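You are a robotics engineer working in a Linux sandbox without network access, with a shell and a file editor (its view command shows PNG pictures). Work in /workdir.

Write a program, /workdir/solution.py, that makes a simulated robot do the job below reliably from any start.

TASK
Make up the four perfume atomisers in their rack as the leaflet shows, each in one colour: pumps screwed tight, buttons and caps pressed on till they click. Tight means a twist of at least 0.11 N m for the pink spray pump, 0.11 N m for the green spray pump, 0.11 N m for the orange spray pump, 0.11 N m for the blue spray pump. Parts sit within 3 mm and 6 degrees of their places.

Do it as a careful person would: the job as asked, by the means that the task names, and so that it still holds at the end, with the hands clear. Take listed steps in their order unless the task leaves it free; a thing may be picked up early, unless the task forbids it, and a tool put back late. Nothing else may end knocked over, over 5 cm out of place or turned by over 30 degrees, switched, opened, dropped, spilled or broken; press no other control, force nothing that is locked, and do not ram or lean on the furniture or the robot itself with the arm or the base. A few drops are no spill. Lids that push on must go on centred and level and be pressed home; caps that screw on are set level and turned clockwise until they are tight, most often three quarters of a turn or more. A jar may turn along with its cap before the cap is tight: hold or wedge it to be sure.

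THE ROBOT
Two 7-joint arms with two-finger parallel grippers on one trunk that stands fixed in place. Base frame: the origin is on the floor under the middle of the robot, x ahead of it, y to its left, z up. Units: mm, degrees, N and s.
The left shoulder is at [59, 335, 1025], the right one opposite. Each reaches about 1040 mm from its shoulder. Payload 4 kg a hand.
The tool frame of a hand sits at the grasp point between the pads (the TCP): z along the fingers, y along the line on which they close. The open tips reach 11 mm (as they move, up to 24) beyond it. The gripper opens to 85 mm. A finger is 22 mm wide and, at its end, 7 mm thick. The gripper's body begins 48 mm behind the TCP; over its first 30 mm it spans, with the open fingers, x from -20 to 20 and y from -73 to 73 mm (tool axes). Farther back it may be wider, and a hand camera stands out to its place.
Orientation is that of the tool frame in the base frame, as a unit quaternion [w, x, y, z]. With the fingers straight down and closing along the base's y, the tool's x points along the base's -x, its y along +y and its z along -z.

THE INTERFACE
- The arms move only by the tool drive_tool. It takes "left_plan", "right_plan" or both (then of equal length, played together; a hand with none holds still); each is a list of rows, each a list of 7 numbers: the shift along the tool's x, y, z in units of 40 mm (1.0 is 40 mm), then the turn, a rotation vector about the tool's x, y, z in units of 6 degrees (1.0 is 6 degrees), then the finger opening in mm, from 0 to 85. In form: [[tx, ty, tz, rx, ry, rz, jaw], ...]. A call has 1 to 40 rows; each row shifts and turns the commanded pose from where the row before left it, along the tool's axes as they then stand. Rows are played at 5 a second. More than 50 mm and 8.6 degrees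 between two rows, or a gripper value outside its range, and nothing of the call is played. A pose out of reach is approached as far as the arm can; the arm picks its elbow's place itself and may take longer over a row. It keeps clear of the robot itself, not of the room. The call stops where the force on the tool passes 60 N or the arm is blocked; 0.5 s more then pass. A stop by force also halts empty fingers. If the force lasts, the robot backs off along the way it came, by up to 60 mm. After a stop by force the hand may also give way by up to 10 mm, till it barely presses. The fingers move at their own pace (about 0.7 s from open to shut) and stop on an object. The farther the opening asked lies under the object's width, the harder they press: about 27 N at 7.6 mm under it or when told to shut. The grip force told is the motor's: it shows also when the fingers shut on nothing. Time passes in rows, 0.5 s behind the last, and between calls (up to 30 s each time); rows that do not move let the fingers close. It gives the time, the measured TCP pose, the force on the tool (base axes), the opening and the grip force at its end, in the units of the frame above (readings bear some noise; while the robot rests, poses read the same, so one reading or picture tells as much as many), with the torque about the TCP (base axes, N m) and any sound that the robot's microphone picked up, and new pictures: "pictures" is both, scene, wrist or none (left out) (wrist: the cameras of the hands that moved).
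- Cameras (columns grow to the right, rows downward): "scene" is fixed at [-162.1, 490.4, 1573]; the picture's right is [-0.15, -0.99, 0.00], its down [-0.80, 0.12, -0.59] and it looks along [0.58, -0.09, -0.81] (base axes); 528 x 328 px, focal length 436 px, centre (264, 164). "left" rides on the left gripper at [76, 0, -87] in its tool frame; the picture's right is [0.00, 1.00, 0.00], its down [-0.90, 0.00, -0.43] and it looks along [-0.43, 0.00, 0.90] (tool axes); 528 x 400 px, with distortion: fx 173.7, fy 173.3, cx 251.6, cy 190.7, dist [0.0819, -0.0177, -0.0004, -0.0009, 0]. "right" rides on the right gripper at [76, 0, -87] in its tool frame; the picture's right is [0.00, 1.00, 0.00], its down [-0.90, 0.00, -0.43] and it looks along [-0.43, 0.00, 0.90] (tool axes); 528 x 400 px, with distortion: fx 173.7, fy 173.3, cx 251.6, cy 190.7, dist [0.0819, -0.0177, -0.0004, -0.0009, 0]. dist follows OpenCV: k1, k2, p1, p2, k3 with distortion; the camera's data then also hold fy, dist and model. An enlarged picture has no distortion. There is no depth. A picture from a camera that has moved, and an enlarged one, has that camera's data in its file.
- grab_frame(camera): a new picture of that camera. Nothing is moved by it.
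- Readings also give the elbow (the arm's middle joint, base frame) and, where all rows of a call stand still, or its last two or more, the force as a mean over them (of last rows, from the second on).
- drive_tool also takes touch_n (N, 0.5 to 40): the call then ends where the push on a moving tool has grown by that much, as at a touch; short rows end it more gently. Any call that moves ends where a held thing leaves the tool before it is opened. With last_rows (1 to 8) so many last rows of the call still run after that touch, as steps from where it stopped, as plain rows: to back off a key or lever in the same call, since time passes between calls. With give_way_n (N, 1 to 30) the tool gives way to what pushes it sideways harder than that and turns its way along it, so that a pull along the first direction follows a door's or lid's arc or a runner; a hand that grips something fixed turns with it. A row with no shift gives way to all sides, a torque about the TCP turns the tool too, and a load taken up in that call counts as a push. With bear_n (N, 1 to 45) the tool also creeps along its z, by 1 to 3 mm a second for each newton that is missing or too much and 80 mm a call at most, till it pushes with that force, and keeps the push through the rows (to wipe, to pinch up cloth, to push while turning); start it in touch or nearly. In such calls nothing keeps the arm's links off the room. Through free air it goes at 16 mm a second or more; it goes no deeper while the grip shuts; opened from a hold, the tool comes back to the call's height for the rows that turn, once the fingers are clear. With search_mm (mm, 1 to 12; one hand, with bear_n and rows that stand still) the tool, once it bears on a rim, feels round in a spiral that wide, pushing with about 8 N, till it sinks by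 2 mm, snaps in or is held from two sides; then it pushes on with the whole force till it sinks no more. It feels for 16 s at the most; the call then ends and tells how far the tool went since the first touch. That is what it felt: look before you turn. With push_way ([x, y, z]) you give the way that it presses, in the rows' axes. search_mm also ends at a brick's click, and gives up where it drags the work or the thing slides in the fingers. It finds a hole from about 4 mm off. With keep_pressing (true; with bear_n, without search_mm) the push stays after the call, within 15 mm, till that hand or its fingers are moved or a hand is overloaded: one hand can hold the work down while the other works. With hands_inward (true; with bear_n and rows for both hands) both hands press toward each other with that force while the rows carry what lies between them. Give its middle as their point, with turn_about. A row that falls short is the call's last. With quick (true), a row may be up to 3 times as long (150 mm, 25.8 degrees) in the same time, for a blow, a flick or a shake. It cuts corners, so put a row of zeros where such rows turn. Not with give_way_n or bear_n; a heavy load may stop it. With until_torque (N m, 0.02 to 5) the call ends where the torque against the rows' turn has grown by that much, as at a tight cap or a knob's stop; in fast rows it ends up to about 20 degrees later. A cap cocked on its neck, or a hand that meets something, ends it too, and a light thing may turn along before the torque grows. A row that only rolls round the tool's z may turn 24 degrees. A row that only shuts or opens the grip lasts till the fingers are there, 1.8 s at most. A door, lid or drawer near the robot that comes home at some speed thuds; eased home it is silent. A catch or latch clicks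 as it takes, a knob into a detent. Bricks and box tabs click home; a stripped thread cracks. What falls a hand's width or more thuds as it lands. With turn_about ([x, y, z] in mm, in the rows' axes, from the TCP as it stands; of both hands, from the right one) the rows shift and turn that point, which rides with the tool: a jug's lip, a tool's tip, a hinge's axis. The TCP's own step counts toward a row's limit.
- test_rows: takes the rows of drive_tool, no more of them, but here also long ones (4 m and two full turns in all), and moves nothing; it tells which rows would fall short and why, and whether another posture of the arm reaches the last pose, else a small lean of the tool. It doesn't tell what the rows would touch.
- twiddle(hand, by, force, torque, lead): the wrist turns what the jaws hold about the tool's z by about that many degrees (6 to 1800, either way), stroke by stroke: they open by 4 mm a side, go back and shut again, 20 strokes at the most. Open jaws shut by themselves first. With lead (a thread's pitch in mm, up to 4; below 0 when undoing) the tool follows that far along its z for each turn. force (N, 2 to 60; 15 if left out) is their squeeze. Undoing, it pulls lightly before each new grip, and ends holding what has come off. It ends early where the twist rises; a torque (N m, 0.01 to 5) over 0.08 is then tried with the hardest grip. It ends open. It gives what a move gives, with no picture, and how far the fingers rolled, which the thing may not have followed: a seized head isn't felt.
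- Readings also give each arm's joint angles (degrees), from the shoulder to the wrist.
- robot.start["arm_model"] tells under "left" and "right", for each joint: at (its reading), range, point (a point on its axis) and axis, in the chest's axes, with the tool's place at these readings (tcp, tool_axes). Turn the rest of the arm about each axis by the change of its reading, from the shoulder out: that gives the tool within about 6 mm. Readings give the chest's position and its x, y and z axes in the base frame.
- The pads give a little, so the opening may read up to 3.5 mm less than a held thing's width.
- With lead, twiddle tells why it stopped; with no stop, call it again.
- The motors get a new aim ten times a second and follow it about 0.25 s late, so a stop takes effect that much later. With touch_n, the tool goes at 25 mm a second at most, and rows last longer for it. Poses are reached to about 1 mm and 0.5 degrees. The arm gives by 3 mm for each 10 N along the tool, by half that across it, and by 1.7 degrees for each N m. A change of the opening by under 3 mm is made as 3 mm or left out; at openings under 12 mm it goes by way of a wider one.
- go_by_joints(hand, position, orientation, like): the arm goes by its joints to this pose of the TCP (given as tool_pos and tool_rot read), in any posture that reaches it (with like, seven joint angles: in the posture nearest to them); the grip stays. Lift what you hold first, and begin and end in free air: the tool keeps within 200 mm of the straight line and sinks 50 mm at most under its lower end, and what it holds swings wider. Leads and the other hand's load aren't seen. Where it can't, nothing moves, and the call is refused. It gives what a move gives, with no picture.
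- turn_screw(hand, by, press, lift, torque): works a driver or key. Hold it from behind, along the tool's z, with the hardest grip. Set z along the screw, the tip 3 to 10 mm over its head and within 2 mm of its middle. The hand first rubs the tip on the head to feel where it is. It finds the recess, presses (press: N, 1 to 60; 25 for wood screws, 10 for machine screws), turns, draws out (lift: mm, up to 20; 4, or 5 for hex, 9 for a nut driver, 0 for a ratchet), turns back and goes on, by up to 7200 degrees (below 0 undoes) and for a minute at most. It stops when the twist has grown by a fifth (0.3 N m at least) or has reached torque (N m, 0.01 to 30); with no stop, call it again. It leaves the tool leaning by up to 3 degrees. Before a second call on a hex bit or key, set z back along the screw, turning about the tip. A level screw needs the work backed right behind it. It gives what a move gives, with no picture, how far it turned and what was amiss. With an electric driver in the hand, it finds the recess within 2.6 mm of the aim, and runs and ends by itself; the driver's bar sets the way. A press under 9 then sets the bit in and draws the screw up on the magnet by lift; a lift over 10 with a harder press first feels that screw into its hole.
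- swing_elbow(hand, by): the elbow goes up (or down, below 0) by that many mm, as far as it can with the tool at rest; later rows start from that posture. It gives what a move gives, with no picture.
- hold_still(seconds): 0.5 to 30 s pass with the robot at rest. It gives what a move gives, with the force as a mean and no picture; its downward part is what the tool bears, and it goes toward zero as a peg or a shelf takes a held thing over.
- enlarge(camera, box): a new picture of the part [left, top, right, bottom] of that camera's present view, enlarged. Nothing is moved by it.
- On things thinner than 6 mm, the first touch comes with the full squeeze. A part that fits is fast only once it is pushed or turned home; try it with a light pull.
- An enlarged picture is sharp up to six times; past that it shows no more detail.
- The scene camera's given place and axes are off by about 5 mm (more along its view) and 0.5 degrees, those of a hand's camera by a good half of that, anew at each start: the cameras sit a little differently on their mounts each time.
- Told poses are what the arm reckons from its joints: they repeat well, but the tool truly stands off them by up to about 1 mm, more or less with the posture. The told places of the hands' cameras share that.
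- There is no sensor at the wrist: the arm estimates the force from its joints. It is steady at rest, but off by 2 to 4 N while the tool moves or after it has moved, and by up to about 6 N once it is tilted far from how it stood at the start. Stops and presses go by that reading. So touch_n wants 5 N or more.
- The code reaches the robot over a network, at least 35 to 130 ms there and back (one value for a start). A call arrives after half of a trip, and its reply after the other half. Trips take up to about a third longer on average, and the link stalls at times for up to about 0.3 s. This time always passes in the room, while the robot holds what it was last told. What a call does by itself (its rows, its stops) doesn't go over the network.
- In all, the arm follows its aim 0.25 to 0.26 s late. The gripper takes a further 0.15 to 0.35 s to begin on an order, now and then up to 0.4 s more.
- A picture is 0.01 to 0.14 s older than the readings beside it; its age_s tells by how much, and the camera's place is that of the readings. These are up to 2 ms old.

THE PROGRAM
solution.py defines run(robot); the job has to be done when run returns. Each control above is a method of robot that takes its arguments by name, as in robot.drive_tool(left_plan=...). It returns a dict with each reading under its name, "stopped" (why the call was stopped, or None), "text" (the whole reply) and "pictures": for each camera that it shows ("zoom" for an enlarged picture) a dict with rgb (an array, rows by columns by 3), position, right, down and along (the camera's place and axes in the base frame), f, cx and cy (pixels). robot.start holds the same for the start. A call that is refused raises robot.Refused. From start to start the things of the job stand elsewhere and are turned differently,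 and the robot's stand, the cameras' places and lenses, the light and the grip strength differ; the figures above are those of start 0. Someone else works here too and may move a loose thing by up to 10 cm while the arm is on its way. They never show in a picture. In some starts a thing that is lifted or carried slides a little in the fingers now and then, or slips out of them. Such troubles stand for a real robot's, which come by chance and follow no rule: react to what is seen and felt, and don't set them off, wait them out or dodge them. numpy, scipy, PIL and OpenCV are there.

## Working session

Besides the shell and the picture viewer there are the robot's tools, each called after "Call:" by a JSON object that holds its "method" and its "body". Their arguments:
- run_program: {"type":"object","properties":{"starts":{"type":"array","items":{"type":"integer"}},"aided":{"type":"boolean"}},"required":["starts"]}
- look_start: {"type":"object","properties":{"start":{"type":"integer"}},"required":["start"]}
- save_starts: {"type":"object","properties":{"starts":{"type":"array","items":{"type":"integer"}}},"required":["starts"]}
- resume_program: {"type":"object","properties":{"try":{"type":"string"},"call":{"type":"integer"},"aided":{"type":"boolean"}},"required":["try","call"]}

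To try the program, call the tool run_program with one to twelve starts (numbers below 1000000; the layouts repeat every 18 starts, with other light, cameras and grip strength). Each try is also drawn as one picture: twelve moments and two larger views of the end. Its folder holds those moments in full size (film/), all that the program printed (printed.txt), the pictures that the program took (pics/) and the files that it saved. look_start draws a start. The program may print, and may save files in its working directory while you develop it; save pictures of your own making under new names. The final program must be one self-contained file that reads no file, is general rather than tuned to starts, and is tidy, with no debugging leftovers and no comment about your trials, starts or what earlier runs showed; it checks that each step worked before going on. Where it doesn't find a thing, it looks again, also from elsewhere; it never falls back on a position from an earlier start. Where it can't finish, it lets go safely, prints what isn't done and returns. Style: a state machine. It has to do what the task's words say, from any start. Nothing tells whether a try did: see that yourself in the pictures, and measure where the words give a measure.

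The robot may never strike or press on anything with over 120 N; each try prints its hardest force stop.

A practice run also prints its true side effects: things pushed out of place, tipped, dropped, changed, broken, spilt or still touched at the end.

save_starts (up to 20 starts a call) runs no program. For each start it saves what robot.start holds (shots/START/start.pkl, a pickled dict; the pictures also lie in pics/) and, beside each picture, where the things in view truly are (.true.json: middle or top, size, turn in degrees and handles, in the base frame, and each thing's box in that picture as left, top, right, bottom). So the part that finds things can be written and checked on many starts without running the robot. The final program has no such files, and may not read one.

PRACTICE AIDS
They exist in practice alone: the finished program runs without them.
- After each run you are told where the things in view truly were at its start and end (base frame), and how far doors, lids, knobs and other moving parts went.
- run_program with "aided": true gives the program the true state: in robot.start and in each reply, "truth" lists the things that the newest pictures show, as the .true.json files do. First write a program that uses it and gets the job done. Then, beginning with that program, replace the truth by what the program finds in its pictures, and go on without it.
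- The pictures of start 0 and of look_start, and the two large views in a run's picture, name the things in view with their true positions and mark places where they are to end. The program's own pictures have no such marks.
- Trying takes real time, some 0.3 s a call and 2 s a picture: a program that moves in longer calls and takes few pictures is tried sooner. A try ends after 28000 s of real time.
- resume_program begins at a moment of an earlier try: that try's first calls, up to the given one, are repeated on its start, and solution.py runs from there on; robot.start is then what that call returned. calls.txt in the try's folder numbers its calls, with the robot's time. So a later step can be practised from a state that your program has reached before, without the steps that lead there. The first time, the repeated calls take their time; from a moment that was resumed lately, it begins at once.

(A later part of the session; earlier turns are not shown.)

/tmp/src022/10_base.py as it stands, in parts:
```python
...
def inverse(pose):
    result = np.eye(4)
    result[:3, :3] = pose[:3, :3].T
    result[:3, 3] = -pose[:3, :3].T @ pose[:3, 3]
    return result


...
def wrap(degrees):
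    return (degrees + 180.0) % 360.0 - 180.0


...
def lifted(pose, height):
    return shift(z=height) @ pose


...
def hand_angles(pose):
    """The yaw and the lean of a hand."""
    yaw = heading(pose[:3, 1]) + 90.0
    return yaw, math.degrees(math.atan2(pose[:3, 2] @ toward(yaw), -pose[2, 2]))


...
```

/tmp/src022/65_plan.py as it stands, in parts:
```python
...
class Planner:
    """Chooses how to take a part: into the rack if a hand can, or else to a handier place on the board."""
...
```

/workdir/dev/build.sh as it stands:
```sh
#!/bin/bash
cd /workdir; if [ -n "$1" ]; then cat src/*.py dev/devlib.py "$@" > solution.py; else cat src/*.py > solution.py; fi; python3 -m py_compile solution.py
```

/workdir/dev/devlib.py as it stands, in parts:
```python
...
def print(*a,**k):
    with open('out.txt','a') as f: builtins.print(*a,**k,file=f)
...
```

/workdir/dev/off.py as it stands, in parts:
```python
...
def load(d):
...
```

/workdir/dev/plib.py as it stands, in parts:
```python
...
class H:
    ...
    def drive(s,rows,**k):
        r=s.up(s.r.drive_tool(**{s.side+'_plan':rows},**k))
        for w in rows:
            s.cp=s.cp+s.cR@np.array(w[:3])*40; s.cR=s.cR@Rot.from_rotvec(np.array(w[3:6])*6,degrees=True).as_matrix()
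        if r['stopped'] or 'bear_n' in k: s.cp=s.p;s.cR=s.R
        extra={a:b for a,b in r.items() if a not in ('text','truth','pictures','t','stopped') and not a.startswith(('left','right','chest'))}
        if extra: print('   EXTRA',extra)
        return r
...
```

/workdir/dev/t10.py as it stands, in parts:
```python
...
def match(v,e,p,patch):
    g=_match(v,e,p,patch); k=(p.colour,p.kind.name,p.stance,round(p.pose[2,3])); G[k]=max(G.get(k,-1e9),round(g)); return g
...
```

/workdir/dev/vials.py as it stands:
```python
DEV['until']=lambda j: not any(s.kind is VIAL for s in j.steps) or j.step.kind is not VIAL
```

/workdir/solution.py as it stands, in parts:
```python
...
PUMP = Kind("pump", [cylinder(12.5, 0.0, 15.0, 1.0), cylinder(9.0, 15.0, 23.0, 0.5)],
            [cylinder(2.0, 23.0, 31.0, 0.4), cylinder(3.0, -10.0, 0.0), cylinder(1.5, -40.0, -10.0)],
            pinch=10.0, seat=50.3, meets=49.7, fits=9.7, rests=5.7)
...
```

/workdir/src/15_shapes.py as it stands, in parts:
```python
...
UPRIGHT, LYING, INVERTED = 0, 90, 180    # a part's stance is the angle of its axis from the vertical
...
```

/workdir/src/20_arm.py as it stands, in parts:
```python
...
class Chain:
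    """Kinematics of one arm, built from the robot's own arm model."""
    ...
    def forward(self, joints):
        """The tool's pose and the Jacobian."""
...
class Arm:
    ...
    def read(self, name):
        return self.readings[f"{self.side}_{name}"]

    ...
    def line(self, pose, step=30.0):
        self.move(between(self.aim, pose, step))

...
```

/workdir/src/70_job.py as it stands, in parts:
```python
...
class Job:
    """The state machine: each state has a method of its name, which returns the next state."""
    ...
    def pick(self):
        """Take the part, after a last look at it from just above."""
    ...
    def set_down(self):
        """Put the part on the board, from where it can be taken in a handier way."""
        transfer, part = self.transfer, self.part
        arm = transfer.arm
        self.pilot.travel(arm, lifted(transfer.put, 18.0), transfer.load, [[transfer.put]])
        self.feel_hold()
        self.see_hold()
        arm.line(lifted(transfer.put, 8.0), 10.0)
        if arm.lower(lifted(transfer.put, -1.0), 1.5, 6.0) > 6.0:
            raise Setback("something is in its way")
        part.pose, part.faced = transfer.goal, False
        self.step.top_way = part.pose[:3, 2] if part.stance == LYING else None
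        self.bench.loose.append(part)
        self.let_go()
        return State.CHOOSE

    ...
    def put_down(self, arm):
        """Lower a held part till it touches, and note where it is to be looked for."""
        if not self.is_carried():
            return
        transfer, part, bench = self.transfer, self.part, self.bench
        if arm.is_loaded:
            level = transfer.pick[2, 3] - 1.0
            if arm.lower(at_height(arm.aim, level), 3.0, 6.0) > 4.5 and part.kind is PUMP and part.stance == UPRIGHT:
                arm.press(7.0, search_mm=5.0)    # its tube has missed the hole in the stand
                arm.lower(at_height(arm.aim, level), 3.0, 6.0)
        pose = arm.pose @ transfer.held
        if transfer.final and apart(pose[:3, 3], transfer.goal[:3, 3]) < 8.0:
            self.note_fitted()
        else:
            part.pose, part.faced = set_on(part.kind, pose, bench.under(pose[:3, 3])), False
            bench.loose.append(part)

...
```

Call:
{"method": "run_program", "body": {"starts": [28,45,108], "aided": true}}

```text
start 28: the program crashed; ended at 137 s after 80 calls; force stops 0; side effects: none; picture: runs/026_start28/film.png
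truly, at the start (base frame, mm): pink perfume vial middle [592.0, -224.0, 788.0], turned 32.0 degrees; green perfume vial middle [453.0, -363.0, 788.0], turned 66.0 degrees; orange perfume vial middle [376.0, -450.0, 788.0], turned -31.0 degrees; blue perfume vial middle [537.0, -364.0, 788.0], turned -146.0 degrees; pink spray pump middle [334.0, -664.0, 798.0], turned -135.0 degrees; pink spray button middle [390.0, -381.0, 763.0], turned -40.0 degrees; pink atomiser cap middle [567.0, -552.0, 771.0], turned -119.0 degrees; green spray pump middle [257.0, -742.0, 798.0], turned -135.0 degrees; green spray button middle [527.0, -588.0, 763.0], turned 72.0 degrees; green atomiser cap middle [351.0, -733.0, 771.0], turned -129.0 degrees; orange spray pump middle [373.0, -625.0, 798.0], turned -135.0 degrees; orange spray button middle [464.0, -448.0, 763.0], turned 29.0 degrees; orange atomiser cap middle [327.0, -515.0, 771.0], turned -107.0 degrees; blue spray pump middle [296.0, -703.0, 798.0], turned -135.0 degrees; blue spray button middle [470.0, -411.0, 763.0], turned -69.0 degrees; blue atomiser cap middle [190.0, -670.0, 771.0], turned -90.0 degrees
truly, at the end (base frame, mm): pink perfume vial middle [592.0, -224.0, 788.0], turned 32.0 degrees; green perfume vial middle [453.0, -363.0, 788.0], turned 66.0 degrees; orange perfume vial middle [376.0, -450.0, 788.0], turned -31.0 degrees; blue perfume vial middle [537.0, -364.0, 788.0], turned -146.0 degrees; pink spray pump middle [334.0, -664.0, 798.0], turned -135.0 degrees; pink spray button middle [391.0, -381.0, 763.0], turned -41.0 degrees; pink atomiser cap middle [567.0, -552.0, 771.0], turned -119.0 degrees; green spray pump middle [257.0, -742.0, 798.0], turned -135.0 degrees; green atomiser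 cap middle [351.0, -733.0, 771.0], turned -129.0 degrees; orange spray pump middle [373.0, -625.0, 798.0], turned -135.0 degrees; orange spray button middle [464.0, -448.0, 763.0], turned 29.0 degrees; orange atomiser cap middle [327.0, -515.0, 771.0], turned -107.0 degrees; blue spray pump middle [296.0, -703.0, 798.0], turned -135.0 degrees; blue spray button middle [470.0, -411.0, 763.0], turned -69.0 degrees; blue atomiser cap middle [190.0, -670.0, 771.0], turned -90.0 degrees; atomiser work board middle [485.0, -485.0, 771.0], turned -135.0 degrees
Traceback (most recent call last):
  File "solution.py", line 2140, in run
    arm.move(between(arm.aim,lifted(pick,6),10,wrap(yaw-hand_angles(arm.aim)[0]))+[lifted(pick,3),pick,pick])
    ~~~~~~~~^^^^^^^^^^^^^^^^^^^^^^^^^^^^^^^^^^^^^^^^^^^^^^^^^^^^^^^^^^^^^^^^^^^^^^^^^^^^^^^^^^^^^^^^^^^^^^^^^
  File "solution.py", line 494, in move
    raise Setback(f"the {self.side} arm fell short")
<run_path>.Setback: the right arm fell short

start 45: the program ran to its end; ended at 572 s after 447 calls; force stops 0; side effects: none; picture: runs/026_start45/film.png
truly, at the start (base frame, mm): pink perfume vial middle [408.0, 429.0, 788.0], turned -27.0 degrees; green perfume vial middle [359.0, 539.0, 788.0], turned -155.0 degrees; orange perfume vial middle [353.0, 719.0, 788.0], turned 26.0 degrees; blue perfume vial middle [297.0, 632.0, 788.0], turned -152.0 degrees; pink spray pump middle [699.0, 299.0, 798.0], turned -45.0 degrees; pink spray button middle [395.0, 570.0, 763.0], turned -132.0 degrees; pink atomiser cap middle [752.0, 366.0, 771.0], turned -2.0 degrees; green spray pump middle [777.0, 221.0, 798.0], turned -45.0 degrees; green spray button middle [414.0, 478.0, 763.0], turned -145.0 degrees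; green atomiser cap middle [821.0, 252.0, 771.0], turned -163.0 degrees; orange spray pump middle [661.0, 338.0, 798.0], turned -45.0 degrees; orange spray button middle [327.0, 782.0, 746.0], turned 48.0 degrees; orange atomiser cap middle [767.0, 298.0, 771.0], turned -155.0 degrees; blue spray pump middle [738.0, 260.0, 798.0], turned -45.0 degrees; blue spray button middle [397.0, 651.0, 763.0], turned -51.0 degrees; blue atomiser cap middle [485.0, 331.0, 771.0], turned 103.0 degrees
truly, at the end (base frame, mm): pink perfume vial middle [408.0, 429.0, 788.0], turned -27.0 degrees; green perfume vial middle [359.0, 539.0, 788.0], turned -155.0 degrees; orange perfume vial middle [353.0, 719.0, 788.0], turned 26.0 degrees; blue perfume vial middle [297.0, 632.0, 788.0], turned -152.0 degrees; pink spray pump middle [699.0, 299.0, 798.0], turned -45.0 degrees; pink spray button middle [395.0, 570.0, 763.0], turned -132.0 degrees; pink atomiser cap middle [752.0, 366.0, 771.0], turned -2.0 degrees; green spray pump middle [777.0, 221.0, 798.0], turned -45.0 degrees; green spray button middle [414.0, 478.0, 763.0], turned -145.0 degrees; green atomiser cap middle [821.0, 252.0, 771.0], turned -163.0 degrees; orange spray pump middle [661.0, 338.0, 798.0], turned -45.0 degrees; orange spray button middle [327.0, 782.0, 746.0], turned 48.0 degrees; orange atomiser cap middle [767.0, 298.0, 771.0], turned -155.0 degrees; blue spray pump middle [738.0, 260.0, 798.0], turned -45.0 degrees; blue spray button middle [390.0, 669.0, 763.0], turned -64.0 degrees; blue atomiser cap middle [485.0, 331.0, 771.0], turned 103.0 degrees

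start 108: the program ran to its end; ended at 559 s after 447 calls; force stops 0; side effects: none; picture: runs/026_start108/film.png
truly, at the start (base frame, mm): pink perfume vial middle [362.0, 533.0, 788.0], turned 48.0 degrees; green perfume vial middle [151.0, 631.0, 788.0], turned 53.0 degrees; orange perfume vial middle [499.0, 302.0, 788.0], turned -168.0 degrees; blue perfume vial middle [396.0, 701.0, 788.0], turned 51.0 degrees; pink spray pump middle [664.0, 334.0, 798.0], turned -45.0 degrees; pink spray button middle [190.0, 601.0, 763.0], turned 147.0 degrees; pink atomiser cap middle [670.0, 408.0, 771.0], turned 91.0 degrees; green spray pump middle [742.0, 257.0, 798.0], turned -45.0 degrees; green spray button middle [476.0, 453.0, 763.0], turned -22.0 degrees; green atomiser cap middle [418.0, 402.0, 771.0], turned -92.0 degrees; orange spray pump middle [625.0, 373.0, 798.0], turned -45.0 degrees; orange spray button middle [336.0, 793.0, 763.0], turned 70.0 degrees; orange atomiser cap middle [489.0, 371.0, 771.0], turned -130.0 degrees; blue spray pump middle [703.0, 295.0, 798.0], turned -45.0 degrees; blue spray button middle [337.0, 678.0, 763.0], turned 0.0 degrees; blue atomiser cap middle [843.0, 255.0, 753.0], turned -23.0 degrees
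truly, at the end (base frame, mm): pink perfume vial middle [362.0, 533.0, 788.0], turned 48.0 degrees; green perfume vial middle [151.0, 631.0, 788.0], turned 53.0 degrees; orange perfume vial middle [499.0, 302.0, 788.0], turned -168.0 degrees; blue perfume vial middle [396.0, 701.0, 788.0], turned 51.0 degrees; pink spray pump middle [664.0, 334.0, 798.0], turned -45.0 degrees; pink spray button middle [190.0, 601.0, 763.0], turned 147.0 degrees; pink atomiser cap middle [670.0, 408.0, 771.0], turned 91.0 degrees; green spray pump middle [742.0, 257.0, 798.0], turned -45.0 degrees; green spray button middle [476.0, 453.0, 763.0], turned -22.0 degrees; green atomiser cap middle [418.0, 402.0, 771.0], turned -92.0 degrees; orange spray pump middle [625.0, 373.0, 798.0], turned -45.0 degrees; orange spray button middle [311.0, 820.0, 763.0], turned 59.0 degrees; orange atomiser cap middle [489.0, 371.0, 771.0], turned -130.0 degrees; blue spray pump middle [703.0, 295.0, 798.0], turned -45.0 degrees; blue spray button middle [337.0, 678.0, 763.0], turned 0.0 degrees; blue atomiser cap middle [843.0, 255.0, 753.0], turned -23.0 degrees
```

```bash
cd /workdir; python3 - <<'EOF'
import glob,numpy as np
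R=[l.split()+[f[9:-10]] for f in sorted(glob.glob('runs/026_*/grips.txt')) for l in open(f)]
for s in 'ABC':
    for lean in ('10','20'):
        A=np.array([[float(x) for x in r[2:8]] for r in R if r[0]==s and r[1]==lean])
        print(s,lean,len(A),'std %.2f'%A[:,5].std(),'max %.1f'%np.abs(A[:,5]).max(), 'miss rms %.1f'%np.sqrt((A[:,1]**2).mean()))
for r in R:
    if abs(float(r[7]))>=1.8: print(r)
EOF
tail -5 runs/026_start28/out.txt | cut -c1-250
```

```text
A 10 25 std 0.55 max 1.1 miss rms 1.6
A 20 28 std 0.44 max 1.0 miss rms 1.5
B 10 28 std 0.64 max 2.0 miss rms 1.4
B 20 25 std 0.29 max 1.0 miss rms 1.4
C 10 25 std 0.38 max 1.0 miss rms 1.4
C 20 27 std 0.59 max 2.0 miss rms 1.7
['B', '10', '8.9', '1.7', '0.4', '0.0', '0.0', '-2.0', 'start108']
['C', '20', '-99.7', '1.4', '-0.5', '-2.0', '-2.0', '-2.0', 'start45']
  #76 drive r n3 t=132.4 p [ 387.9 -380.1  785.5] e [-0.51 -0.24  0.16] F [-1.   0.7  0. ] T [-0.07 -0.06  0.25] g 12.8 40.4 q [-56  71 -87 135 -92 -75  87]  
  #77 drive r n1 t=133.6 p [ 388.  -380.1  785.5] e [-0.41 -0.24  0.16] F [-1.   0.8  0. ] T [-0.1  -0.08  0.26] g 28.8 0.1 q [-56  71 -87 135 -92 -75  87]  
  #78 drive r n5 t=134.9 p [ 386.4 -377.8  789. ] e [ 2.44 -0.44  3.53] F [-0.6  0.8  0.9] T [-0.12  0.12  0.14] g 28.8 0.0 q [-54  70 -86 145 -80 -76  72]  ['right hand out of reach, approached as far as the arm can: row 4 (row 4: joint 4 at its end
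  #79 hold_ r n0 t=136.0 p [ 386.5 -377.8  789.1] e [ 2.54 -0.44  3.63] F [-0.6  0.8  0.9] T [-0.12  0.12  0.15] g 28.8 0.1 q [-54  70 -86 145 -80 -76  72] {'seconds': 0.5} 
  #80 drive r n1 t=136.7 p [ 386.5 -377.8  787.8] e [ 2.53 -0.39  2.34] F [-0.6  0.8  0.9] T [-0.09  0.16  0.23] g 28.8 0.1 q [-54  70 -86 145 -79 -76  72]  ['right hand out of reach, approached as far as the arm can: row 1 (row 1: joint 4 at its end
```

```bash
cd /workdir; cat dev/turnbtn.py; grep -l "turnbtn\|def run" runs/01[2-7]_*/solution.py | head -0; for d in runs/01[2-7]_*; do if cmp -s <(tail -n 5 $d/solution.py) <(tail -n 5 dev/turnbtn.py); then echo $d; cat $d/printed.txt | cut -c1-200 | head -30; fi; done; grep -h "\[feed<insert\]" -B1 runs/021_*/out.txt | grep -c "snap"
```

```text
def run(robot):
    r=robot.start
    def pose(r):
        w,x,y,z=r['right_tool_rot']; p=shift(*r['right_tool_pos']); p[:3,:3]=Rotation.from_quat([x,y,z,w]).as_matrix(); return p
    def show(tagg,r):
        t=robot.grab_frame(camera='right')
        T={x['name']:x for x in t.get('truth',[])}
        builtins.print(tagg,'hand yaw %.1f'%hand_angles(pose(r))[0],'T',r['right_ft_torque'],'F',r['right_ft_force'],r.get('stopped'),[l for l in r['text'].splitlines() if l.startswith('heard')],[(k.split()[-1],v['yaw'],v['centre'][2]) for k,v in T.items() if k.startswith('orange')])
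    show('start',r)
    aim=pose(r)
    axis=apply(aim,[-4.04,0,27.11])
    def go(p,jaw=0.0,**o):
        nonlocal aim
        rows=[]
        for q in p:
            s=inverse(aim)@q; m=np.r_[s[:3,3],rotation_vector(s)]
            rows.append([*(m/ROW_UNITS).tolist(),jaw]); aim=q
        r=robot.drive_tool(right_plan=rows,**o)
        if r['stopped']: aim=pose(r)
        return r
    show('up',go([lifted(aim,2.0)]))
    for a in (-3,-3,-6,6,6,6,6,-18):
        base=aim
        show('turn %d'%a,go([turned_about(axis,b,base) for b in np.linspace(0,a,abs(a)+1)[1:]],until_torque=0.2))
    show('open',go([aim],29.0))
    show('lift',go(between(aim,lifted(aim,30),10),29.0))
runs/017_start17
start hand yaw 224.8 T [-0.04, 0.21, -0.16] F [-1.9, -0.1, 14.3] None ['heard: snap'] [('vial', -135.0, 798.0), ('pump', -112.0, 814.0), ('button', -129.0, 849.0), ('cap', -160.0, 771.0)]
up hand yaw 224.8 T [-0.14, 0.09, -0.13] F [-1.4, 0.3, 10.8] None [] [('vial', -135.0, 798.0), ('pump', -112.0, 814.0), ('button', -129.0, 849.0), ('cap', -160.0, 771.0)]
turn -3 hand yaw 222.1 T [0.08, 0.1, -0.08] F [-1.9, -1.0, 9.1] None [] [('vial', -136.0, 798.0), ('pump', -113.0, 814.0), ('button', -131.0, 849.0), ('cap', -160.0, 771.0)]
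turn -3 hand yaw 219.4 T [0.0, 0.25, 0.0] F [0.9, -0.4, 3.1] stopped in row 3 (right hand): the torque grew by the amount asked; the commanded pose is now the measured one [] [('vial', -138.0, 798.0),
turn -6 hand yaw 213.3 T [0.13, 0.31, 0.12] F [0.4, -0.1, -0.4] None [] [('vial', -138.0, 798.0), ('pump', -115.0, 814.0), ('button', -135.0, 849.0), ('cap', -160.0, 771.0)]
turn 6 hand yaw 218.7 T [0.05, 0.01, -0.3] F [-0.1, -0.4, -0.7] stopped in row 6 (right hand): the torque grew by the amount asked; the commanded pose is now the measured one [] [('vial', -136.0, 798.
turn 6 hand yaw 224.8 T [-0.03, 0.03, -0.3] F [0.3, -1.6, -0.1] None [] [('vial', -133.0, 798.0), ('pump', -109.0, 814.0), ('button', -125.0, 849.0), ('cap', -160.0, 771.0)]
turn 6 hand yaw 230.8 T [0.08, 0.01, -0.12] F [0.9, -1.0, 0.2] None [] [('vial', -133.0, 798.0), ('pump', -109.0, 814.0), ('button', -125.0, 849.0), ('cap', -160.0, 771.0)]
turn 6 hand yaw 236.9 T [-0.04, 0.11, -0.46] F [1.1, -0.1, -0.4] stopped in row 6 (right hand): the torque grew by the amount asked; the commanded pose is now the measured one [] [('vial', -133.0, 798
turn -18 hand yaw 234.6 T [-0.01, 0.19, -0.13] F [0.7, -1.4, -0.3] stopped in row 4 (right hand): the torque grew by the amount asked; the commanded pose is now the measured one [] [('vial', -133.0, 7
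open hand yaw 234.6 T [-0.02, 0.21, -0.12] F [0.9, -1.1, -0.2] None [] [('vial', -133.0, 798.0), ('pump', -110.0, 814.0), ('button', -127.0, 849.0), ('cap', -160.0, 771.0)]
lift hand yaw 234.6 T [-0.08, 0.01, -0.22] F [0.7, -0.8, 0.5] None [] [('vial', -133.0, 798.0), ('pump', -110.0, 814.0), ('button', -127.0, 849.0), ('cap', -160.0, 771.0)]
16
```

```bash
cd /workdir; cat > dev/t17.py <<'EOF'
exec(open('/workdir/dev/off.py').read())
S=pickle.load(open(sorted(glob.glob('/workdir/shots/*/start.pkl'))[0],'rb'))
for d,side,calls,name in (('021_start28','right',range(520,538),'orange'),('021_start45','left',range(456,474),'pink')):
    ch=Chain(S['arm_model'][side],np.array(S['chest position'],float))
    for l in open(f'runs/{d}/out.txt'):
        m=re.match(r'  #(\d+) drive.* q \[([^\]]*)\]',l)
        if m and int(m[1]) in calls:
            q=np.array(m[2].split(),float); print(m[1],q.astype(int),np.round(hand_angles(ch.forward(q)[0]),1))
    for q in load(d):
        if q['n'] in calls:
            t=next(t for t in q['truth'] if t['name']==name+' spray button')
            print(q['n'],q['tag'],np.round(hand_angles(q['tool']),1),t['yaw'],t['tilt'],'rel',round(wrap(t['yaw']-hand_angles(q['tool'])[0]),1))
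EOF
python3 dev/t17.py
```

```text
520 [-24  40  -6 101  -2  48 149] [128.5  10.3]
522 [-24  40  -6 100  -2  48 148] [127.4   9.5]
523 [-24  42  -5 101  -2  46 149] [127.5  10.1]
524 [-24  42  -5 101  -3  46 149] [126.8  10.4]
525 [-24  40  -6 100  -2  48 149] [128.4   9.5]
526 [ 10  23  44 113 -23  42  11] [-35.3  10. ]
529 [  3  30  40 107 -28  42  15] [-36.1  10.1]
530 [  3  30  39 107 -28  42  15] [-35.3   9.8]
531 [  3  31  39 107 -28  41  15] [-35.3  10. ]
532 [  2  31  38 108 -29  40  16] [-35.5   9.8]
533 [  2  31  38 108 -29  39  16] [-35.5  10.8]
534 [  2  31  38 108 -29  39  16] [-35.5  10.8]
535 [  4  29  40 106 -26  43  13] [-35.5  10.5]
537 [  4  28  41 105 -25  45  12] [-36.4  10.4]
521 pick_orange_button [127.6  10.1] 29.0 0 rel -98.6
527 insert_orange_button [-36.    9.9] -139.0 1 rel -103.0
528 insert_orange_button [-36.    9.9] -139.0 1 rel -103.0
456 [-70  42 -40 111  27  37  67] [-50.9   9.6]
458 [-70  42 -40 111  27  37  68] [-51.9   9.6]
459 [-69  44 -38 112  28  34  67] [-51.1  10.1]
460 [-69  44 -38 112  28  34  67] [-51.1  10.1]
461 [-70  42 -40 111  26  37  68] [-51.1  10.2]
462 [-34  20 -12 113  10  38 -20] [35.6 10. ]
465 [-35  27 -12 107  13  38 -21] [36.1  9.5]
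466 [-35  27 -12 107  13  37 -21] [36.  10.4]
467 [-34  27 -12 107  13  37 -21] [35.  10.4]
468 [-34  28 -12 108  13  35 -22] [35.8 10.3]
469 [-34  28 -11 108  13  35 -22] [36.7 10.3]
470 [-34  28 -11 108  13  35 -22] [36.7 10.3]
471 [-35  26 -13 106  11  40 -20] [35.8  9.1]
473 [-35  25 -12 105  12  41 -20] [36.2 10.4]
457 pick_pink_button [-50.5   9.9] -132.0 0 rel -81.5
463 insert_pink_button [35.8 10.2] -41.0 0 rel -76.8
464 insert_pink_button [35.8 10.2] -41.0 0 rel -76.8
```

```bash
cd /workdir; cat > dev/fakeslide.py <<'EOF'
DROPS=[10,0,17,0,22,0,27,0]
_plan=Planner.plan
def _plan2(self,part,room):
    t=_plan(self,part,room); DEV['nominal']=None
    if part.stance==UPRIGHT and DROPS:
        d=DROPS.pop(0)
        if d:
            DEV['nominal']=t.held.copy(); t.held=inverse(lifted(t.pick,d))@part.pose; t.dropped=d
            if d>25: t.width=17.5
            print(f'fake slide {d} on {part} final={t.final}')
    return t
Planner.plan=_plan2
_pick=Job.pick
def _pick2(self):
    r=_pick(self)
    if DEV['nominal'] is not None:
        t=self.transfer; t.held=DEV['nominal']; t.width=27.8; t.arm.line(lifted(t.arm.aim,5))
    return r
Job.pick=_pick2
EOF
bash dev/build.sh dev/full.py dev/vials.py dev/fakeslide.py
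```

```text
(no output)
```

Call:
{"method": "run_program", "body": {"starts": [2,4,6], "aided": true}}

```text
start 2: the program ran to its end; ended at 404 s after 231 calls; force stops 0; side effects: none; picture: runs/027_start2/film.png
truly, at the start (base frame, mm): pink perfume vial middle [681.0, 224.0, 788.0], turned 176.0 degrees; green perfume vial middle [627.0, 84.0, 788.0], turned -96.0 degrees; orange perfume vial middle [576.0, 209.0, 788.0], turned 141.0 degrees; blue perfume vial middle [758.0, 164.0, 788.0], turned 170.0 degrees; pink spray pump middle [706.0, -283.0, 798.0], turned -90.0 degrees; pink spray button middle [550.0, 2.0, 763.0], turned -145.0 degrees; pink atomiser cap middle [548.0, -210.0, 771.0], turned 46.0 degrees; green spray pump middle [706.0, -393.0, 798.0], turned -90.0 degrees; green spray button middle [747.0, 218.0, 763.0], turned -179.0 degrees; green atomiser cap middle [609.0, -300.0, 771.0], turned -47.0 degrees; orange spray pump middle [706.0, -228.0, 798.0], turned -90.0 degrees; orange spray button middle [586.0, 122.0, 763.0], turned -112.0 degrees; orange atomiser cap middle [538.0, -306.0, 771.0], turned -17.0 degrees; blue spray pump middle [706.0, -338.0, 798.0], turned -90.0 degrees; blue spray button middle [617.0, -44.0, 763.0], turned -106.0 degrees; blue atomiser cap middle [798.0, -293.0, 771.0], turned 168.0 degrees
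truly, at the end (base frame, mm): pink perfume vial middle [725.0, 46.0, 798.0], turned -90.0 degrees; green perfume vial middle [725.0, -18.0, 798.0], turned -90.0 degrees; orange perfume vial middle [724.0, -82.0, 798.0], turned -90.0 degrees; blue perfume vial middle [724.0, -145.0, 798.0], turned -90.0 degrees; pink spray pump middle [706.0, -283.0, 798.0], turned -90.0 degrees; pink spray button middle [550.0, 2.0, 763.0], turned -145.0 degrees; pink atomiser cap middle [548.0, -210.0, 771.0], turned 46.0 degrees; green spray pump middle [706.0, -393.0, 798.0], turned -90.0 degrees; green spray button middle [747.0, 218.0, 763.0], turned -179.0 degrees; green atomiser cap middle [609.0, -300.0, 771.0], turned -47.0 degrees; orange spray pump middle [706.0, -228.0, 798.0], turned -90.0 degrees; orange spray button middle [586.0, 122.0, 763.0], turned -112.0 degrees; orange atomiser cap middle [538.0, -306.0, 771.0], turned -17.0 degrees; blue spray pump middle [706.0, -338.0, 798.0], turned -90.0 degrees; blue spray button middle [617.0, -44.0, 763.0], turned -106.0 degrees; blue atomiser cap middle [798.0, -293.0, 771.0], turned 168.0 degrees
fake slide 10 on pink vial final=True
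pink vial, INSERT: it has slid in the fingers
fake slide 17 on green vial final=True
green vial, INSERT: it has slid in the fingers
fake slide 22 on orange vial final=True
orange vial, INSERT: it has slid in the fingers
fake slide 27 on blue vial final=False
blue vial, SET_DOWN: the left arm fell short

start 4: the program ran to its end; ended at 429 s after 234 calls; force stops 0; side effects: none; picture: runs/027_start4/film.png
truly, at the start (base frame, mm): pink perfume vial middle [783.0, 23.0, 788.0], turned 16.0 degrees; green perfume vial middle [621.0, 379.0, 788.0], turned 114.0 degrees; orange perfume vial middle [796.0, 296.0, 788.0], turned 158.0 degrees; blue perfume vial middle [582.0, 280.0, 788.0], turned -4.0 degrees; pink spray pump middle [706.0, -183.0, 798.0], turned -90.0 degrees; pink spray button middle [550.0, 143.0, 763.0], turned 103.0 degrees; pink atomiser cap middle [595.0, 21.0, 771.0], turned 117.0 degrees; green spray pump middle [706.0, -293.0, 798.0], turned -90.0 degrees; green spray button middle [615.0, 64.0, 763.0], turned -2.0 degrees; green atomiser cap middle [781.0, -261.0, 771.0], turned -64.0 degrees; orange spray pump middle [706.0, -128.0, 798.0], turned -90.0 degrees; orange spray button middle [594.0, 428.0, 745.0], turned -118.0 degrees; orange atomiser cap middle [540.0, -237.0, 771.0], turned -177.0 degrees; blue spray pump middle [706.0, -238.0, 798.0], turned -90.0 degrees; blue spray button middle [643.0, -9.0, 763.0], turned -137.0 degrees; blue atomiser cap middle [552.0, -62.0, 771.0], turned 71.0 degrees
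truly, at the end (base frame, mm): pink perfume vial middle [723.0, 147.0, 798.0], turned -91.0 degrees; green perfume vial middle [724.0, 82.0, 798.0], turned -90.0 degrees; orange perfume vial middle [724.0, 19.0, 798.0], turned -91.0 degrees; blue perfume vial middle [723.0, -45.0, 798.0], turned -89.0 degrees; pink spray pump middle [706.0, -183.0, 798.0], turned -90.0 degrees; pink spray button middle [550.0, 143.0, 763.0], turned 103.0 degrees; pink atomiser cap middle [595.0, 21.0, 771.0], turned 116.0 degrees; green spray pump middle [706.0, -293.0, 798.0], turned -90.0 degrees; green spray button middle [615.0, 64.0, 763.0], turned -2.0 degrees; green atomiser cap middle [781.0, -261.0, 771.0], turned -64.0 degrees; orange spray pump middle [706.0, -128.0, 798.0], turned -90.0 degrees; orange spray button middle [594.0, 428.0, 745.0], turned -118.0 degrees; orange atomiser cap middle [540.0, -237.0, 771.0], turned -177.0 degrees; blue spray pump middle [706.0, -238.0, 798.0], turned -90.0 degrees; blue spray button middle [643.0, -9.0, 763.0], turned -137.0 degrees; blue atomiser cap middle [552.0, -62.0, 771.0], turned 71.0 degrees
fake slide 10 on pink vial final=True
pink vial, INSERT: it has slid in the fingers
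fake slide 17 on green vial final=True
green vial, INSERT: it has slid in the fingers
fake slide 22 on orange vial final=False
orange vial, SET_DOWN: the left arm fell short
fake slide 27 on orange vial final=True
orange vial, INSERT: it is no longer in the fingers

start 6: the program ran to its end; ended at 330 s after 194 calls; force stops 0; side effects: none; picture: runs/027_start6/film.png
truly, at the start (base frame, mm): pink perfume vial middle [511.0, -273.0, 788.0], turned -67.0 degrees; green perfume vial middle [637.0, -324.0, 788.0], turned -179.0 degrees; orange perfume vial middle [574.0, -565.0, 788.0], turned -53.0 degrees; blue perfume vial middle [653.0, -158.0, 788.0], turned 98.0 degrees; pink spray pump middle [370.0, -628.0, 798.0], turned -135.0 degrees; pink spray button middle [374.0, -416.0, 763.0], turned -100.0 degrees; pink atomiser cap middle [418.0, -473.0, 771.0], turned -32.0 degrees; green spray pump middle [292.0, -706.0, 798.0], turned -135.0 degrees; green spray button middle [786.0, -286.0, 763.0], turned 2.0 degrees; green atomiser cap middle [190.0, -618.0, 771.0], turned 65.0 degrees; orange spray pump middle [409.0, -590.0, 798.0], turned -135.0 degrees; orange spray button middle [815.0, -309.0, 763.0], turned 120.0 degrees; orange atomiser cap middle [318.0, -752.0, 771.0], turned 28.0 degrees; blue spray pump middle [331.0, -667.0, 798.0], turned -135.0 degrees; blue spray button middle [607.0, -270.0, 763.0], turned 98.0 degrees; blue atomiser cap middle [475.0, -645.0, 771.0], turned -169.0 degrees
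truly, at the end (base frame, mm): pink perfume vial middle [616.0, -408.0, 798.0], turned -135.0 degrees; green perfume vial middle [571.0, -454.0, 798.0], turned -134.0 degrees; orange perfume vial middle [525.0, -500.0, 798.0], turned -135.0 degrees; blue perfume vial middle [479.0, -545.0, 798.0], turned -135.0 degrees; pink spray pump middle [370.0, -628.0, 798.0], turned -135.0 degrees; pink spray button middle [374.0, -416.0, 763.0], turned -100.0 degrees; pink atomiser cap middle [418.0, -473.0, 771.0], turned -32.0 degrees; green spray pump middle [292.0, -706.0, 798.0], turned -135.0 degrees; green spray button middle [786.0, -286.0, 763.0], turned 2.0 degrees; orange spray pump middle [409.0, -590.0, 798.0], turned -135.0 degrees; orange spray button middle [815.0, -309.0, 763.0], turned 120.0 degrees; orange atomiser cap middle [318.0, -752.0, 771.0], turned 28.0 degrees; blue spray pump middle [331.0, -667.0, 798.0], turned -135.0 degrees; blue spray button middle [607.0, -270.0, 763.0], turned 98.0 degrees; blue atomiser cap middle [475.0, -645.0, 771.0], turned -169.0 degrees; atomiser work board middle [521.0, -450.0, 771.0], turned -135.0 degrees
fake slide 10 on pink vial final=True
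pink vial, INSERT: it has slid in the fingers
fake slide 17 on green vial final=True
green vial, INSERT: it has slid in the fingers
fake slide 22 on orange vial final=True
orange vial, PICK: the right arm was stopped: stopped in row 3 (right hand): the held thing left the tool; the commanded pose is now the measured one
fake slide 27 on blue vial final=True
blue vial, INSERT: it is no longer in the fingers
```

```bash
cd /workdir; for s in 2 4 6; do grep -h "^fake\|slid=True\|^[a-z]* vial,\|see_hold<carry" runs/027_start$s/out.txt | cut -c1-150; done; grep -A22 "fake slide 27" runs/027_start2/out.txt | grep "#\|^[a-z=]" | sed 's/ q \[[^]]*\]//' | cut -c1-190 | tail -12
```

```text
fake slide 10 on pink vial final=True
    [seen_in_hand<see_hold] change [-0.16 -0.07 11.49] rot[-0.02  0.6   0.02] mid[680.13  46.71 870.79] slid=True 
pink vial, INSERT: it has slid in the fingers
    [see_hold<carry_back] held[-6.15 -0.02 60.96] TRUE ([681.0, 46.0, 873.0], -90.0, 0) 
fake slide 17 on green vial final=True
    [seen_in_hand<see_hold] change [-5.55 -0.08 16.58] rot[ 0.01  0.74 -0.03] mid[679.16 -17.55 864.69] slid=True 
green vial, INSERT: it has slid in the fingers
    [see_hold<carry_back] held[-17.28  -0.06  64.49] TRUE ([679.0, -17.0, 866.0], -90.0, 0) 
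fake slide 22 on orange vial final=True
    [seen_in_hand<see_hold] change [-13.65   0.12  19.86] rot[ 0.01 -2.36 -0.02] mid[678.26 -81.71 857.8 ] slid=True 
orange vial, INSERT: it has slid in the fingers
    [see_hold<carry_back] held[-30.77   0.21  65.24] TRUE ([679.0, -81.0, 861.0], -90.0, 0) 
fake slide 27 on blue vial final=False
blue vial, SET_DOWN: the left arm fell short
    [seen_in_hand<see_hold] change [-5.6   0.   28.88] rot[-0.    0.46  0.01] mid[ 580.56 -117.11  784.94] slid=True 
    [see_hold<carry_back] held[-11.51   0.    78.37] TRUE ([581.0, -117.0, 788.0], -151.0, 0) 
fake slide 10 on pink vial final=True
    [seen_in_hand<see_hold] change [-5.81 -0.31  8.99] rot[-0.03  0.12  0.05] mid[724.33 191.42 872.18] slid=True 
pink vial, INSERT: it has slid in the fingers
    [see_hold<carry_back] held[-22.8   -0.21  54.44] TRUE ([724.0, 191.0, 872.0], -90.0, 0) 
fake slide 17 on green vial final=True
    [seen_in_hand<see_hold] change [-7.89 -0.02 19.  ] rot[ 0.02  0.72 -0.04] mid[725.06 128.17 862.79] slid=True 
green vial, INSERT: it has slid in the fingers
    [see_hold<carry_back] held[-19.43  -0.03  66.98] TRUE ([725.0, 127.0, 865.0], -90.0, 1) 
fake slide 22 on orange vial final=False
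orange vial, SET_DOWN: the left arm fell short
    [seen_in_hand<see_hold] change [-7.95  0.45 22.69] rot[-0.03  1.19  0.09] mid[644.86 353.23 784.73] slid=True 
    [see_hold<carry_back] held[-19.58   0.45  70.64] TRUE ([644.0, 355.0, 788.0], -91.0, 0) 
fake slide 27 on orange vial final=True
orange vial, INSERT: it is no longer in the fingers
    [seen_in_hand<see_hold] change [-9.74 -0.2  28.43] rot[ 0.02  1.26 -0.05] mid[679.42  17.92 852.4 ] slid=True 
    [see_hold<carry_back] held[-21.37  -0.2   76.38] TRUE ([680.0, 18.0, 854.0], -88.0, 1) 
fake slide 10 on pink vial final=True
    [seen_in_hand<see_hold] change [-1.91 -0.08 11.84] rot[-0.01  0.25  0.07] mid[ 582.22 -375.11  870.06] slid=True 
pink vial, INSERT: it has slid in the fingers
    [see_hold<carry_back] held[-7.81 -0.1  61.32] TRUE ([583.0, -377.0, 872.0], -135.0, 0) 
fake slide 17 on green vial final=True
    [seen_in_hand<see_hold] change [-3.8  -1.11 17.27] rot[-0.01  0.17  0.03] mid[ 536.9  -483.43  864.47] slid=True 
green vial, INSERT: it has slid in the fingers
    [see_hold<carry_back] held[-9.89 -1.25 66.72] TRUE ([538.0, -485.0, 866.0], -134.0, 1) 
fake slide 22 on orange vial final=True
orange vial, PICK: the right arm was stopped: stopped in row 3 (right hand): the held thing left the tool; the commanded pose is now the measured one
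fake slide 27 on blue vial final=True
blue vial, INSERT: it is no longer in the fingers
    [seen_in_hand<see_hold] change [-7.75 -1.29 33.07] rot[-0.01  2.09  0.07] mid[ 445.63 -576.82  848.31] slid=True 
    [see_hold<carry_back] held[-13.65  -1.29  82.56] TRUE ([448.0, -576.0, 856.0], -136.0, 0) 
  #173 drive l n4 t=307.3 p [755.4 165.5 834. ] e [0.41 0.4  0.04] F [1.4 0.9 2.3] T [-0.17  0.14  0.08] g 44.5 0.1 {'touch_n': 9.0} 
  #174 drive l n1 t=308.7 p [755.4 165.4 834.5] e [0.41 0.3  0.54] F [1.4 0.6 2.4] T [-0.23  0.12  0.11] g 16.8 32.8  
  #175 drive l n3 t=309.9 p [755.4 165.4 854.7] e [0.38 0.31 0.73] F [ 1.5  1.5 -2.4] T [-0.24  0.25 -0.1 ] g 16.8 32.8  
  #176 drive l n1 t=310.6 p [755.6 165.5 859.8] e [0.55 0.41 0.85] F [ 0.8  1.4 -1. ] T [-0.18  0.17 -0.1 ] g 16.8 32.3  
== set_down blue vial t=310.6 wall=348
  #177 drive l n19 t=315.0 p [ 578.4 -117.9  834.2] e [ 2.63 -1.59  9.29] F [ 1.   1.6 12.3] T [-0.08  0.34 -0.05] g 16.8 32.7  
  #178 hold_ l n0 t=316.1 p [ 578.4 -117.9  834.2] e [ 2.63 -1.59  9.29] F [ 1.2  1.3 12. ] T [-0.06  0.33 -0.07] g 16.8 32.9 {'seconds': 0.5} 
  #179 drive l n1 t=316.8 p [ 578.3 -118.1  834.1] e [ 2.56 -1.81  9.13] F [ 3.   1.1 21.8] T [-0.06  0.51 -0.1 ] g 16.8 33.3  
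blue vial, SET_DOWN: the left arm fell short
== recover blue vial t=316.8 wall=356
  #180 hold_ l n0 t=317.9 p [ 578.3 -118.1  834.1] e [0. 0. 0.] F [ 2.9  1.2 21.6] T [-0.07  0.51 -0.06] g 16.8 32.8 {'seconds': 0.5} 
  #181 pic56 recover_blue_vial
```

```bash
cd /workdir; cat > /tmp/ed3.py <<'EOF'
def sub(path, old, new):
    s=open(path).read(); assert s.count(old)==1,(path,old,s.count(old)); open(path,'w').write(s.replace(old,new))
sub('src/70_job.py','lifted(transfer.put, 18.0), transfer.load','lifted(transfer.put, 36.0), transfer.load')
sub('src/70_job.py','level = transfer.pick[2, 3] - 1.0','level = transfer.pick[2, 3] - 5.0')
sub('src/70_job.py','3.0, 6.0) > 4.5 and part.kind is PUMP','3.0, 6.0) > 8.5 and part.kind is PUMP')
EOF
python3 /tmp/ed3.py; bash dev/build.sh; awk 'length>120' solution.py | wc -l; for n in 3 8; do python3 dev/mock.py $n | cut -c1-150; done; rm -rf /tmp/src028; cp -r src /tmp/src028
```

```text
0
All four atomisers are made up.
3 t 1225 cpu 31 margin 9.5 ('face pink button', 'left', array([-27.,  27.,  34., 142., -17.,  -4., -23.])) clear 2.7 ('screw green pump', 'left') {'pi
All four atomisers are made up.
8 t 1320 cpu 31 margin 9.0 ('set_down green cap', 'right', array([  67.,   56.,   18.,  113.,   94.,   38., -166.])) clear 2.0 ('insert blue vial', 'l
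```

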